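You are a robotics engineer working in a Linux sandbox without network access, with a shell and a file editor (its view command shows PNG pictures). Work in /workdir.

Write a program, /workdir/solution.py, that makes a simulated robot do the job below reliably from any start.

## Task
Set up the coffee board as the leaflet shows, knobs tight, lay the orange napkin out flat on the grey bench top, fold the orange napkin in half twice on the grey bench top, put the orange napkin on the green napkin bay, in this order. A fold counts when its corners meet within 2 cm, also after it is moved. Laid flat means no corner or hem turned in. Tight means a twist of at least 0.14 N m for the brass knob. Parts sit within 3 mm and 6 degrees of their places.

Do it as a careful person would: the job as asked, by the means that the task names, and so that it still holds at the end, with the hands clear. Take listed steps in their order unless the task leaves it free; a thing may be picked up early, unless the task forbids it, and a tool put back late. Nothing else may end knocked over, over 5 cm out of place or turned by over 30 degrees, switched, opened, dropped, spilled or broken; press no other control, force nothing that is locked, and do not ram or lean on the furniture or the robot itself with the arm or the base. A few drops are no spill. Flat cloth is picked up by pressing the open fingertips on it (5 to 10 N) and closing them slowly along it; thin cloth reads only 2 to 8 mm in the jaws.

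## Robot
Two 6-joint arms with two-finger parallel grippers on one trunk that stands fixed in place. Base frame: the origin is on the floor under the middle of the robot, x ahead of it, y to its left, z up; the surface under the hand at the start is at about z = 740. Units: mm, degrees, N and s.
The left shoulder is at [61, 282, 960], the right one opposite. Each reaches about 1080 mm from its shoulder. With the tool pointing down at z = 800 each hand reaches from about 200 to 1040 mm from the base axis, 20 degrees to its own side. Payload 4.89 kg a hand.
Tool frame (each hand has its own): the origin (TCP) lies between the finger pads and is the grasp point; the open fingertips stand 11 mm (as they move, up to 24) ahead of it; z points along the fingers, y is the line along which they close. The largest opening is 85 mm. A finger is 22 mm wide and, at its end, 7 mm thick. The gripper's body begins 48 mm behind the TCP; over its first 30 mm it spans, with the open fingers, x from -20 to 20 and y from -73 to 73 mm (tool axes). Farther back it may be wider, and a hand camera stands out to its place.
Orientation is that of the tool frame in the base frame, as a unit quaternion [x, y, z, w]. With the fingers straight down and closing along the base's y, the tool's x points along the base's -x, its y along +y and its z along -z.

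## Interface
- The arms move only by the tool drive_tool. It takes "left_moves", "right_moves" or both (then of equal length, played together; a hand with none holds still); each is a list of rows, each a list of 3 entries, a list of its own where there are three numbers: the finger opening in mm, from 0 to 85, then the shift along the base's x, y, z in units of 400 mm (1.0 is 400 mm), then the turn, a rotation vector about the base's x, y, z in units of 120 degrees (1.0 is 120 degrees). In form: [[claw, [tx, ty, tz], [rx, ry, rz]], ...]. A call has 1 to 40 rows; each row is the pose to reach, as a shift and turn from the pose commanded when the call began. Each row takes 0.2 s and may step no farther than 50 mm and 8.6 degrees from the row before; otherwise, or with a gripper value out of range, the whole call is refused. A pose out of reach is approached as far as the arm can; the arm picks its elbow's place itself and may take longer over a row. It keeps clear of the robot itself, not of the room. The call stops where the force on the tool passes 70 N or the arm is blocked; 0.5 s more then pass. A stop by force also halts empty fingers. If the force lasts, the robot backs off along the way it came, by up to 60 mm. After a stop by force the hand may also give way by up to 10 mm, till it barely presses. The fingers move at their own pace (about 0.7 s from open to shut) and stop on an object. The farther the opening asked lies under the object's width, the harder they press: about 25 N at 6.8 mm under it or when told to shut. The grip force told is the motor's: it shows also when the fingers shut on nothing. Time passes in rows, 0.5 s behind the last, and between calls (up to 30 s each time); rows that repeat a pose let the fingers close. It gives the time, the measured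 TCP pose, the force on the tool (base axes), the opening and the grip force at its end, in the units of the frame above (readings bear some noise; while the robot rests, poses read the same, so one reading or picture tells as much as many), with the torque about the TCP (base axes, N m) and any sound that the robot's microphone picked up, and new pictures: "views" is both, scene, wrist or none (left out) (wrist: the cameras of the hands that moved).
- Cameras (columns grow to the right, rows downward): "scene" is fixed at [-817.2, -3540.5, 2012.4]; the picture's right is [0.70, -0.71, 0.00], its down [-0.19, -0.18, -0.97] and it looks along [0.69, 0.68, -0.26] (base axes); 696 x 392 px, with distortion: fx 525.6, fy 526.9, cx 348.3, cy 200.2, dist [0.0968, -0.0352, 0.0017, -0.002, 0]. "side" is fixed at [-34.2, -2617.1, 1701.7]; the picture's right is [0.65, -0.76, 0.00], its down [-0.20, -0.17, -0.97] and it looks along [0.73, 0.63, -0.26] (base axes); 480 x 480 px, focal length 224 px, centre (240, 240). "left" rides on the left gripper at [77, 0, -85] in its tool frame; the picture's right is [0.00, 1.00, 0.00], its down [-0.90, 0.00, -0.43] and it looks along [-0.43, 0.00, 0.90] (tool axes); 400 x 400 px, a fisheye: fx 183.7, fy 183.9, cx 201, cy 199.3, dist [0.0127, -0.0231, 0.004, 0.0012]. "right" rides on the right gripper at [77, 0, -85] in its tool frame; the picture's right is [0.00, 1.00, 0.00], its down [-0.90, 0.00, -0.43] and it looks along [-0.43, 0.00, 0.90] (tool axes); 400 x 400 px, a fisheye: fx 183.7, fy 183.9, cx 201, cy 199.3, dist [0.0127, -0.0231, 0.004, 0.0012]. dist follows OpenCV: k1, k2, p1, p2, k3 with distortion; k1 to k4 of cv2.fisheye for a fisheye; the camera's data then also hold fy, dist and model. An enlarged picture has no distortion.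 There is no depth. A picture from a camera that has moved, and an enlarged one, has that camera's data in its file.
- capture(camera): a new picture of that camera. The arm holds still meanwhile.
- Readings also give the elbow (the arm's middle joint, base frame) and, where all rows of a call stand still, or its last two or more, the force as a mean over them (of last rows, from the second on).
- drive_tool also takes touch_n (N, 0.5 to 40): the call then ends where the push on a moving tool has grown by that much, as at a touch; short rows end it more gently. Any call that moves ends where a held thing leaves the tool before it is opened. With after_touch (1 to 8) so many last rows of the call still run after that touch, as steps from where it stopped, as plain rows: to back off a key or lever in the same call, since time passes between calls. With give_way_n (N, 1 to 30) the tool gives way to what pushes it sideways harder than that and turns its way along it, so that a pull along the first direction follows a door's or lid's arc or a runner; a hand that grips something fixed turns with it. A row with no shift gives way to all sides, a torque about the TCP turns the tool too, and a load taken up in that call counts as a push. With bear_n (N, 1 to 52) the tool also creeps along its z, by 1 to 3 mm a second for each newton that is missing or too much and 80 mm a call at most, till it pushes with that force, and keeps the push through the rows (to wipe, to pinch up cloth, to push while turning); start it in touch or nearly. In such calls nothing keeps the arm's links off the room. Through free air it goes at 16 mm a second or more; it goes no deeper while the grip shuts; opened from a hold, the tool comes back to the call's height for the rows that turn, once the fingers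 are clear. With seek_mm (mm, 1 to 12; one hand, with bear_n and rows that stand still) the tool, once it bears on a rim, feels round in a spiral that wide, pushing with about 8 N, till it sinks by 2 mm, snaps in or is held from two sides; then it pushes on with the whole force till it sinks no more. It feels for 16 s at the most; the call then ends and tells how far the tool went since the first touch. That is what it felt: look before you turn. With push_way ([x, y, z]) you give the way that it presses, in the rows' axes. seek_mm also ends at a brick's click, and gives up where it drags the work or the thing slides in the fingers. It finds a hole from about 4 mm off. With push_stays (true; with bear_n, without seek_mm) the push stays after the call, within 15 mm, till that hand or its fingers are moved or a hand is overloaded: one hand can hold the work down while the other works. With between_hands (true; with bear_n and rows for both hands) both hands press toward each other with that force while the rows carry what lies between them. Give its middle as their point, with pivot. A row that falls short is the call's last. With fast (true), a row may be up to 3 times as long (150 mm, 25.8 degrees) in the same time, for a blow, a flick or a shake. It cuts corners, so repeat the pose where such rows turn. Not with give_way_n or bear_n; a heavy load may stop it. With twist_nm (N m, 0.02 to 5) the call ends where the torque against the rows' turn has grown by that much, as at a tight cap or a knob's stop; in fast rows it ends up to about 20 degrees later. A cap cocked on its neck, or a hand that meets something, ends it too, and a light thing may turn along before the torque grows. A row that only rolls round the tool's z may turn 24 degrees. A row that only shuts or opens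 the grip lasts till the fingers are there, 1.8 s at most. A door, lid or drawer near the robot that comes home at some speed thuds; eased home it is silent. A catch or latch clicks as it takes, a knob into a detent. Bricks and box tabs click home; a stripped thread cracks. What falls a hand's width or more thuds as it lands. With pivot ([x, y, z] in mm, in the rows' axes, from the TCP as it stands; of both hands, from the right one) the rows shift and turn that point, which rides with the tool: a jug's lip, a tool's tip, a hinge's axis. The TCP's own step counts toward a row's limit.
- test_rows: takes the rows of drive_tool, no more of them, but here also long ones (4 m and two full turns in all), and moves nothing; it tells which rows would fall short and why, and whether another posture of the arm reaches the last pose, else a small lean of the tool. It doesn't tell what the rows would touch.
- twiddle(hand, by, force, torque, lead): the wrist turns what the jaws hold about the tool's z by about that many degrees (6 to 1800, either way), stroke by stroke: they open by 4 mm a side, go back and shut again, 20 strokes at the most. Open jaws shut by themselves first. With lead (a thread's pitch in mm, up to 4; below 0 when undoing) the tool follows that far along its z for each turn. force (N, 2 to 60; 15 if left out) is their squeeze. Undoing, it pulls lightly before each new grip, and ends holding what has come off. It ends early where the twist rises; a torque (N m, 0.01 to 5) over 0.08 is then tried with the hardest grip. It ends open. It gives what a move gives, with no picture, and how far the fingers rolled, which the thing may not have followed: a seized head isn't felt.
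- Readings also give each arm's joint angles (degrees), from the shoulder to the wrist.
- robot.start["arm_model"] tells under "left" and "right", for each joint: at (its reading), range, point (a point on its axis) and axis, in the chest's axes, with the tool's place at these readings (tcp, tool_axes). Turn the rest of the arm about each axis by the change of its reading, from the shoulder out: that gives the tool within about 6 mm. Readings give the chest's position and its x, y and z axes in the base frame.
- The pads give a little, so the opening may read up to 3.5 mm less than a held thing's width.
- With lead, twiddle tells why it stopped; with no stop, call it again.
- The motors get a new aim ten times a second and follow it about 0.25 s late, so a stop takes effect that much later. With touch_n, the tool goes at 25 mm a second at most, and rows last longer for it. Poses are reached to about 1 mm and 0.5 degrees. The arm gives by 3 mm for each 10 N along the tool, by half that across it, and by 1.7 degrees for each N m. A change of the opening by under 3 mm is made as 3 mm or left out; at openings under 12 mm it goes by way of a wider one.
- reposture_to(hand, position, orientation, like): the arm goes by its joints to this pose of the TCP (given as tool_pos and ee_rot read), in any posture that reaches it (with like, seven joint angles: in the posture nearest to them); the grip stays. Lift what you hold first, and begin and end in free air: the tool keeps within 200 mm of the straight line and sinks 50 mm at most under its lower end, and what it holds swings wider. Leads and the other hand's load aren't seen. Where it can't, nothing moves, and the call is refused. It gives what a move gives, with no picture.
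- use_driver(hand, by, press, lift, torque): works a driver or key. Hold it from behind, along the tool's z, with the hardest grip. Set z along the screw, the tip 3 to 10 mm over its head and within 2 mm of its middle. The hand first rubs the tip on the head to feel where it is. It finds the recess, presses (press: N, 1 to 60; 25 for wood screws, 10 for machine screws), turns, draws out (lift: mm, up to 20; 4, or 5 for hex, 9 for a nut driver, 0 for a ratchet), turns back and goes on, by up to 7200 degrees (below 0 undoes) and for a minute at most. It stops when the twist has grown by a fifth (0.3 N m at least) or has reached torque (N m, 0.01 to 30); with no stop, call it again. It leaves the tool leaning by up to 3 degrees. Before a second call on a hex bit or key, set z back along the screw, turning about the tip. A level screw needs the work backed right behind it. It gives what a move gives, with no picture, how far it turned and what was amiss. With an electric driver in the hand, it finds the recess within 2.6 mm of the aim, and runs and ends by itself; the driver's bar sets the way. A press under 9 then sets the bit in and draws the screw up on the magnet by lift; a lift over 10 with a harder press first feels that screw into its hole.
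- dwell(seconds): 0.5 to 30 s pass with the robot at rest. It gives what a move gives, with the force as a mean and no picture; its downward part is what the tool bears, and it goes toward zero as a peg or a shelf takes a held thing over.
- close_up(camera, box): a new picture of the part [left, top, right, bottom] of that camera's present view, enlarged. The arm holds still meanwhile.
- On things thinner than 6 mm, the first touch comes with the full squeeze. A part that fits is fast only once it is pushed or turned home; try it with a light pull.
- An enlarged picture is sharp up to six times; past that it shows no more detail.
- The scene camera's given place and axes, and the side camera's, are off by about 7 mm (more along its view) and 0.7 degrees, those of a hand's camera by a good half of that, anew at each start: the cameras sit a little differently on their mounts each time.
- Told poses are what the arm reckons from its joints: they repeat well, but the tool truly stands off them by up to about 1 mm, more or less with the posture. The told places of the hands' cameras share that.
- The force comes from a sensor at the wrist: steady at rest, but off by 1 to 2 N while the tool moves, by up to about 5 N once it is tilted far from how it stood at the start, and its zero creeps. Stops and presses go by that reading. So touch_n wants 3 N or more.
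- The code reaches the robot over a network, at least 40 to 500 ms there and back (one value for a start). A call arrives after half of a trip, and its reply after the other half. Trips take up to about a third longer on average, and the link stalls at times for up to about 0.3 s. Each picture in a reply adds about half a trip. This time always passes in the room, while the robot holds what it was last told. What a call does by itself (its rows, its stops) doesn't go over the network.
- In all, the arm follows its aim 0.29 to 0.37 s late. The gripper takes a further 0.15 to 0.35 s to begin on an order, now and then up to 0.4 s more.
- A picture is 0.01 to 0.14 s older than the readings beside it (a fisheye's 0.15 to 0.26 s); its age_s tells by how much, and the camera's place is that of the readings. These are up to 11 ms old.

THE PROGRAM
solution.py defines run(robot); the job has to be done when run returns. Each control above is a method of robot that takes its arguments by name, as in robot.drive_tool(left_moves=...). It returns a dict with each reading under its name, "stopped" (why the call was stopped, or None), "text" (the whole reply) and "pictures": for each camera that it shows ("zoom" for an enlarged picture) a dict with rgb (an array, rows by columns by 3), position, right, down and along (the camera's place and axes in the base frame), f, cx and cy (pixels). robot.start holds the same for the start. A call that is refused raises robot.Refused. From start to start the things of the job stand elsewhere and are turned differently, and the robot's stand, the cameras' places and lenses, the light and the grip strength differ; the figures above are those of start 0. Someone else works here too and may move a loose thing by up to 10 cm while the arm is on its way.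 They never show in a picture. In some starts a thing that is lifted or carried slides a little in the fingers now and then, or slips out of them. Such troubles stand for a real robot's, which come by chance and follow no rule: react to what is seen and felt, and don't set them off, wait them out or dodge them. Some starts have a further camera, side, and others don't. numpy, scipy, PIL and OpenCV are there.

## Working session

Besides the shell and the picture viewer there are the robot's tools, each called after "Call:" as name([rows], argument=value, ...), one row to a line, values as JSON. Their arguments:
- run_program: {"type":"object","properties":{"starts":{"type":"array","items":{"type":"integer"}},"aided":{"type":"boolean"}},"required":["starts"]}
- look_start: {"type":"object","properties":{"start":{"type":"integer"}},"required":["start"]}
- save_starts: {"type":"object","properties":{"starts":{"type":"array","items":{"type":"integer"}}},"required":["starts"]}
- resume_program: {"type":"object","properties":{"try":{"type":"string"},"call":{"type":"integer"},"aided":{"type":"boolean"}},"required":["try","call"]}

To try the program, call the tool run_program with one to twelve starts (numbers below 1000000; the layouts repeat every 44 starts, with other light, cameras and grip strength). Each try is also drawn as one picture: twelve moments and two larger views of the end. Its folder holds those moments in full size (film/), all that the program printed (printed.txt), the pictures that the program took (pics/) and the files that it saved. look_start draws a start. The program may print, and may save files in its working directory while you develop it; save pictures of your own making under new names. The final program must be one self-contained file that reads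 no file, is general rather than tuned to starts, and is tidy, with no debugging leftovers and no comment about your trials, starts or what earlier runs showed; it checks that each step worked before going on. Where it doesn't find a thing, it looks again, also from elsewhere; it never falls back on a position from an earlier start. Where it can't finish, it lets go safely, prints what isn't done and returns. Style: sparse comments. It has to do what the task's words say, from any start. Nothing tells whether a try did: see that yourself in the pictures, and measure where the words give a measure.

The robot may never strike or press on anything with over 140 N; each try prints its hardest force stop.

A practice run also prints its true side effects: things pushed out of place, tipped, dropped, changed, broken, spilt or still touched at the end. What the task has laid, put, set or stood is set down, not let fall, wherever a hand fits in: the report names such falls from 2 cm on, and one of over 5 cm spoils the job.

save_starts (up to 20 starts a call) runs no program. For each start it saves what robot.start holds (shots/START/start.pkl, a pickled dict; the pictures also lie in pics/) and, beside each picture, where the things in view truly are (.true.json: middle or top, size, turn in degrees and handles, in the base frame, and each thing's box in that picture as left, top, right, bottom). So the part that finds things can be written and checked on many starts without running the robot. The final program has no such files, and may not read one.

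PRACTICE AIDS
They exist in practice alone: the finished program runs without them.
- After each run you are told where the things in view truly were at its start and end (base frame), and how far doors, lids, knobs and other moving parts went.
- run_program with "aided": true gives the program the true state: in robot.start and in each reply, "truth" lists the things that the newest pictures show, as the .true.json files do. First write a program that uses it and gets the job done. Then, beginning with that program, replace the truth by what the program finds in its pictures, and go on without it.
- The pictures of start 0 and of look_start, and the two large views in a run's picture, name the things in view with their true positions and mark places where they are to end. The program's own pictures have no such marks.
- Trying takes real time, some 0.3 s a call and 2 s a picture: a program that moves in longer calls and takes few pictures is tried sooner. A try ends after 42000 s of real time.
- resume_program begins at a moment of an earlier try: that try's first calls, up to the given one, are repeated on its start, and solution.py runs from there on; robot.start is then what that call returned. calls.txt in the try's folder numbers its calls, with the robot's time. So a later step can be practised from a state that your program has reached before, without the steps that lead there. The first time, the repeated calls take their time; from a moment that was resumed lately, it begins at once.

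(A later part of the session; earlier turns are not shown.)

```bash
cd /workdir && ls . src dev && wc -l src/*.py && cat src/a_core.py src/b_view.py
```

```text
.:
dev
pics
runs
shots
solution.py
src
start0

dev:
F.npy
c1.py
c10.py
c11.py
c12.py
c13.py
c2.py
c3.py
c4.py
c5.py
c6.py
c7.py
c8.py
c9.py
cam.py
cl.py
col.py
cx.py
devhead.py
ed.py
g1.py
g2.py
ha.py
ha2.py
last.sh
lay.py
leaf.py
leaflets.pkl
lib.py
m.png
m0.png
m2.png
m4.png
m8.png
mb.py
mg.py
mk.sh
mont.py
mounts.pkl
mp.py
naps.py
ov.py
p1.py
pf.py
pf2.py
pf3.py
pf4.py
q1.py
reach.py
s1.py
shim.py
states.py
sumb.sh
t1.py
t2.py
t3.py
td.py
tl.py
x0.py
x1.py
xb.py

src:
a_core.py
b_view.py
c_fit.py
d_things.py
e_scene.py
f_moves.py
g_board.py
h_cloth.py
  218 src/a_core.py
  158 src/b_view.py
  157 src/c_fit.py
  147 src/d_things.py
  200 src/e_scene.py
   95 src/f_moves.py
  354 src/g_board.py
   84 src/h_cloth.py
 1413 total
"""Sets up the coffee board, then flattens, folds and stows the napkin, by wrist cameras and touch."""
import itertools
import re

import cv2
import numpy as np
from scipy import ndimage, optimize
from scipy.spatial.transform import Rotation as Rot

UP = np.array([0.0, 0.0, 1.0])
DOWN = Rot.from_quat([0, 1, 0, 0])
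LENS = np.array([77.0, 0.0, -85.0])
BENCH = 740.0


class Trouble(Exception):
    """A step did not work, but may if it is tried again."""


class Lost(Exception):
    """The job cannot be finished."""


# ---------------------------------------------------------------- geometry

def norm(v):
    return np.linalg.norm(v, axis=-1)


def unit(v):
    v = np.asarray(v, float)
    return v / (norm(v)[..., None] + 1e-12)


def wrap(angle, period=360.0):
    return (angle + period / 2) % period - period / 2


def heading(v):
    return np.degrees(np.arctan2(v[1], v[0]))


def way(angle):
    a = np.radians(angle)
    return np.stack([np.cos(a), np.sin(a), np.zeros_like(a)], -1)


def at(p, z):
    return np.array([p[0], p[1], z], float)


def spin(angle):
    return Rot.from_euler("z", angle, degrees=True)


def frame(yaw, tilt=0.0, roll=0.0):
    """Tool orientation: the camera faces yaw, and the fingers lean that way by tilt."""
    return spin(yaw) * Rot.from_euler("y", -tilt, degrees=True) * DOWN * spin(roll)


# ---------------------------------------------------------------- arms

def tip(opening):
    """How far the fingertips stand ahead of the TCP."""
    return np.sqrt(57.15 ** 2 - (opening / 2 - 5) ** 2) - 32.2


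class Hand:
    def __init__(self, bot, name):
        self.bot, self.name = bot, name
        self.side = 1 if name == "left" else -1
        model = bot.now["arm_model"][name]
        point, axis = np.array(model["point"]), np.array(model["axis"])
        self.base = point[0] + np.array(bot.now["chest position"])
        flat = point - np.outer(point @ axis[1], axis[1])
        self.span = norm(flat[3] - flat[1]) + norm(flat[4] - flat[3])
        self.offset = abs((point[6] - point[0]) @ axis[1])
        self.link = abs((point[6] - point[5]) @ axis[5])
        self.length = abs((np.array(model["tcp"]) - point[5]) @ axis[6])
        self.turn = np.array([heading(self.rot.apply([-1, 0, 0])), 0.0, 0.0])
        self.claw = 85.0
        self.mount, self.white = np.zeros(6), None

    @property
    def pos(self):
        return np.array(self.bot.now[self.name + "_tool_pos"], float)

    @property
    def rot(self):
        return Rot.from_quat(self.bot.now[self.name + "_ee_rot"])

    @property
    def width(self):
        return self.bot.now[self.name + "_gripper_width"]

    @property
    def force(self):
        return np.array(self.bot.now[self.name + "_contact_force"], float)

    @property
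    def other(self):
        return self.bot.right if self.side > 0 else self.bot.left

    def posture(self, pos, rot):
        """Reach to spare (mm), last joint's angle, wrist's side bend and the first wrist joint's place."""
        x, _, z = rot.as_matrix().T
        wrist = pos - self.length * z - self.base
        swing = heading(wrist) + self.side * np.degrees(np.arcsin(min(1.0, self.offset / norm(wrist[:2]))))
        ahead, across = way(swing), way(swing + 90)
        link = unit(np.cross(z, across))
        joint = wrist - self.link * link
        stretch = np.hypot(joint @ ahead, joint[2])
        roll = np.degrees(np.arctan2(np.cross(-link, x) @ z, -link @ x))
        bend = np.degrees(np.arcsin(z @ across))
        return min(self.span - stretch, stretch - 230), roll, bend, self.base + joint - (joint @ across) * across

    def reaches(self, pos, turn, spare=6.0):
        slack, roll, bend, _ = self.posture(np.asarray(pos, float), frame(*turn))
        return slack > spare and abs(roll) < 170 and abs(bend) < 62

    def unwound(self, start, turn0, pos, turn):
        """The yaw to turn to, counted the way round that the last joint allows."""
        best = None
        for extra in (0, 360, -360):
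            goal = np.array([turn0[0] + wrap(turn[0] - turn0[0]) + extra, turn[1], turn[2]])
            rolls = [self.posture(start + (pos - start) * s, frame(*(turn0 + (goal - turn0) * s)))[1]
                     for s in np.linspace(0, 1, 9)]
            worst = np.abs(np.degrees(np.unwrap(np.radians(rolls)))).max()
            if best is None or worst < best[0] - 1:
                best = (worst, goal)
        return best[1]

    def plan(self, stops, step=48.0, rows=None):
        """Rows through the stops; a stop is (position, turn or None, opening or None)."""
        pos, turn, out = self.pos, self.turn.copy(), []
        lag = (self.rot * frame(*turn).inv()).as_rotvec()
        for k, stop in enumerate(stops):
            goal, aim, claw = (list(stop) + [None, None])[:3]
            goal = pos if goal is None else np.asarray(goal, float)
            aim = turn if aim is None else self.unwound(pos, turn, goal, (list(aim) + [0.0, 0.0])[:3])
            self.claw = self.claw if claw is None else float(np.clip(claw, 0, 85))
            change = np.abs(aim - turn)
            upright = max(abs(aim[1]), abs(turn[1])) < 1e-6 and norm(goal - pos) < 1e-6 and not lag.any()
            angle = np.hypot(change[0] + change[2], change[1]) + np.degrees(norm(lag))
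            n = int(max(1, np.ceil(norm(goal - pos) / step), np.ceil(angle / (22 if upright else 8.3))))
            n = rows[k] if rows else n
            for s in np.arange(1, n + 1) / n:
                out.append((self.claw, pos + (goal - pos) * s,
                            Rot.from_rotvec(lag * (1 - s)) * frame(*(turn + (aim - turn) * s))))
            pos, turn, lag = goal, aim, np.zeros(3)
        self.turn = turn
        return out

    def go(self, *stops, step=48.0, **options):
        return self.bot.drive({self: self.plan(stops, step)}, **options)

    def shift(self, by, rows=1, claw=None, **options):
        """A straight move counted from the commanded pose, for use in contact."""
        self.claw = self.claw if claw is None else float(np.clip(claw, 0, 85))
        moves = [[self.claw, list(np.asarray(by, float) * k / rows / 400), [0, 0, 0]] for k in range(1, rows + 1)]
        return self.bot.call("drive_tool", **{self.name + "_moves": moves}, **options)

    def grip(self, claw):
        self.shift([0, 0, 0], 2, claw)
        return self.width


class Bot:
    def __init__(self, robot):
        self.robot, self.now = robot, dict(robot.start)
        self.left, self.right = Hand(self, "left"), Hand(self, "right")
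        self.hands = (self.left, self.right)

    def call(self, name, **arguments):
        try:
            reply = getattr(self.robot, name)(**arguments)
        except self.robot.Refused as refusal:
            raise Trouble(f"the robot refused {name}: {refusal}") from refusal
        self.now.update(reply)
        trace(self, name, arguments, reply)  #dev
        return reply

    def drive(self, plans, **options):
        """Plays planned rows of one or both hands, in as few calls as the limits allow."""
        base = {hand: (hand.pos, hand.rot) for hand in plans}
        total, first = max(len(rows) for rows in plans.values()), 0
        while True:
            moves, last = {hand: [] for hand in plans}, first
            while last < total and last - first < 40:
                rows = {hand: rows[min(last, len(rows) - 1)] for hand, rows in plans.items()}
                turns = {hand: (row[2] * base[hand][1].inv()).as_rotvec(degrees=True) for hand, row in rows.items()}
                if max(norm(t) for t in turns.values()) > 168:
                    break
                for hand, row in rows.items():
                    moves[hand].append([row[0], list((row[1] - base[hand][0]) / 400), list(turns[hand] / 120)])
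                last += 1
            reply = self.call("drive_tool", **{hand.name + "_moves": rows for hand, rows in moves.items()}, **options)
            if last >= total or reply["stopped"]:
                return reply
            base = {hand: rows[min(last, len(rows)) - 1][1:] for hand, rows in plans.items()}
            first = last

    def together(self, left, right, step=48.0, **options):
        """Both hands pass their stops at the same moments."""
        counts = []
        for k in range(1, len(left) + 1):
            lengths = []
            for hand, stops in zip(self.hands, (left, right)):
                kept = hand.turn, hand.claw
                before = len(hand.plan(stops[:k - 1], step))
                hand.turn, hand.claw = kept
                lengths.append(len(hand.plan(stops[:k], step)) - before)
                hand.turn, hand.claw = kept
            counts.append(max(lengths))
        return self.drive({self.left: self.left.plan(left, rows=counts),
                           self.right: self.right.plan(right, rows=counts)}, **options)


# ---------------------------------------------------------------- pictures

class View:
    """A hand camera's picture, with the camera's place corrected by the measured mount error."""

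    def __init__(self, picture, hand):
        self.data, self.hand = picture, hand
        self.rgb = np.asarray(picture["rgb"], np.float32)
        self.told = np.column_stack([picture[k] for k in ("right", "down", "along")])
        self.focal = np.array([picture["f"], picture.get("fy", picture["f"])])
        self.middle = np.array([picture["cx"], picture["cy"]]) - 0.5
        self.lens = picture["dist"] if picture.get("model") == "fisheye" else None
        self.tool = (hand.pos, hand.rot, hand.width)
        self.mounted(hand.mount)

    def mounted(self, mount):
        self.eye = np.asarray(self.data["position"], float) + self.told @ mount[:3]
        self.axes = self.told @ Rot.from_rotvec(mount[3:], degrees=True).as_matrix()

    def bulge(self, angle):
        return 1 + sum(k * angle ** (2 * i + 2) for i, k in enumerate(self.lens))

    def project(self, points):
        local = (np.asarray(points, float) - self.eye) @ self.axes
        if self.lens is None:
            flat = local[..., :2] / np.maximum(local[..., 2:], 1e-3)
        else:
            radius = norm(local[..., :2]) + 1e-9
            angle = np.minimum(np.arctan2(radius, local[..., 2]), 1.5)
            flat = local[..., :2] * (angle * self.bulge(angle) / radius)[..., None]
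        return flat * self.focal + self.middle

    def rays(self, pixels):
        flat = (np.asarray(pixels, float) - self.middle) / self.focal
        depth = np.ones(flat.shape[:-1])
        if self.lens is not None:
            radius = angle = norm(flat) + 1e-9
            for _ in range(6):
                angle = radius / self.bulge(angle)
            flat, depth = flat * (np.sin(angle) / radius)[..., None], np.cos(angle)
        return unit(np.concatenate([flat, depth[..., None]], -1) @ self.axes.T)

    def lift(self, pixels, z):
        rays = self.rays(pixels)
        return self.eye + rays * ((z - self.eye[2]) / np.minimum(rays[..., 2], -1e-3))[..., None]

    def sample(self, pixels, image=None):
        grid = np.asarray(pixels, np.float32)
        flat = grid.reshape(grid.shape[0], -1, 2)
        image = self.rgb if image is None else image
        out = cv2.remap(image, flat[..., 0], flat[..., 1], cv2.INTER_LINEAR, borderMode=cv2.BORDER_REPLICATE)
        return out.reshape(grid.shape[:-1] + image.shape[2:])

    def inside(self, pixels, margin=2):
        size = np.array(self.rgb.shape[1::-1])
        ok = ((pixels >= margin) & (pixels <= size - 1 - margin)).all(-1)
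        return ok if self.lens is None else ok & (norm(pixels - self.middle) < 0.48 * size[0])

    def shows(self, points):
        """Whether points are in the picture and not behind the hand's own fingers."""
        pos, rot, opening = self.tool
        eye, local = (self.eye - pos) @ rot.as_matrix(), (points - pos) @ rot.as_matrix()
        seen = self.inside(self.project(points), 4)
        for x in (12, 0, -12):
            cut = eye + (local - eye) * ((eye[0] - x) / np.maximum(eye[0] - local[..., 0], 1e-3))[..., None]
            out, back = np.abs(cut[..., 1]) - opening / 2, tip(opening) - cut[..., 2]
            finger = (back > -2) & (out > -1.5 - np.maximum(back - 38, 0)) & (out < np.clip(back, 15, 36))
            seen &= (local[..., 0] > x) | ~(finger | (cut[..., 2] < -40))
        return seen

    def tones(self, points):
        """Lightness, redness and blueness as logarithms, against the bench's own colour."""
        colour = np.log((self.sample(self.project(points)) / self.hand.white + 0.04) / 1.04)
        return np.stack([colour.mean(-1), colour[..., 0] - colour[..., 1], colour[..., 2] - colour[..., 1]], -1)


class Grid:
    """A level raster over the bench: rows run along x, columns along y."""

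    def __init__(self, low, high, pitch):
        self.low, self.pitch = np.array(low[:2], float), pitch
        self.shape = tuple(np.ceil((np.array(high[:2]) - self.low) / pitch).astype(int) + 1)

    @classmethod
    def around(cls, centre, reach, pitch):
        return cls(np.array(centre[:2]) - reach, np.array(centre[:2]) + reach, pitch)

    def points(self, z):
        cells = np.stack(np.meshgrid(*map(np.arange, self.shape), indexing="ij"), -1)
        return self.place(cells, z)

    def place(self, cells, z):
        xy = self.low + np.asarray(cells, float) * self.pitch
        return np.concatenate([xy, np.full(xy.shape[:-1] + (1,), z)], -1)

    def cells(self, points):
        return (np.asarray(points, float)[..., :2] - self.low) / self.pitch

    def read(self, image, points, order=1):
        return ndimage.map_coordinates(image, np.moveaxis(self.cells(points), -1, 0), order=order, mode="nearest")


TONES = {
    "wood": ((-1.3, 0.2), (0.05, 0.42), (-0.95, -0.28)),
    "green": ((-3.0, -0.7), (-0.9, -0.18), (-0.5, 0.0)),
    "brown": ((-3.0, -0.8), (0.28, 0.7), (-0.62, -0.15)),
    "brass": ((-2.6, 0.2), (0.0, 0.85), (-2.2, -0.66)),
    "red": ((-2.2, -0.2), (0.55, 1.8), (-0.42, 0.15)),
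    "orange": ((-2.4, 0.3), (0.27, 1.3), (-1.1, -0.2)),
    "blue": ((-1.3, 0.0), (-0.7, -0.13), (0.04, 0.4)),
    "black": ((-3.3, -0.8), (-0.1, 0.22), (-0.2, 0.12)),
    "dark": ((-3.0, -0.45), (0.03, 0.7), (-0.62, 0.0)),
    "dim": ((-1.4, -0.35), (-0.1, 0.15), (-0.17, 0.08)),
    "pale": ((-0.5, 0.4), (-0.08, 0.1), (-0.1, 0.12)),
    "plain": ((-1.3, 0.4), (-0.1, 0.13), (-0.2, 0.12)),
}


def likeness(tones, name):
    low, high = np.array(TONES[name]).T
    return np.clip(1 - (np.maximum(low - tones, tones - high) / [0.3, 0.07, 0.07]).max(-1), 0, 1)


def balance(view):
    """Takes the bench's colour from a wide picture."""
    points = Grid((520, -300), (950, 700), 6).points(BENCH)
    colours = view.sample(view.project(points))[view.shows(points)]
    view.hand.white = np.median(colours[colours.min(1) >= np.percentile(colours.min(1), 45)], 0)


def picture(hand):
    return View(hand.bot.call("capture", camera=hand.name)["pictures"][hand.name], hand)


def close_up(hand, points):
    """An enlarged picture that takes in the given points."""
    start = hand.bot.robot.start
    first = start["pictures"][hand.name]
    carry = hand.rot * Rot.from_quat(start[hand.name + "_ee_rot"]).inv()
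    data = dict(first, position=hand.pos + carry.apply(first["position"] - np.array(start[hand.name + "_tool_pos"])),
                **{k: carry.apply(first[k]) for k in ("right", "down", "along")})
    wide = View(data, hand)
    pixels = wide.project(np.reshape(points, (-1, 3)))
    centre, half = (pixels.min(0) + pixels.max(0)) / 2, max(np.ptp(pixels, axis=0).max() / 2 + 2, 16)
    box = np.clip(np.r_[centre - half, centre + half], 0, wide.rgb.shape[0]).round().astype(int)
    if min(box[2:] - box[:2]) < 12:
        raise Trouble("the place to look at is out of the camera's view")
    return View(hand.bot.call("close_up", camera=hand.name, box=box.tolist())["pictures"]["zoom"], hand)


def dots(xs, ys, z):
    return [(x, y, z) for x in xs for y in ys]


def ring(centre, radius, count=12):
    return np.asarray(centre, float) + radius * way(np.arange(count) * 360.0 / count)
```

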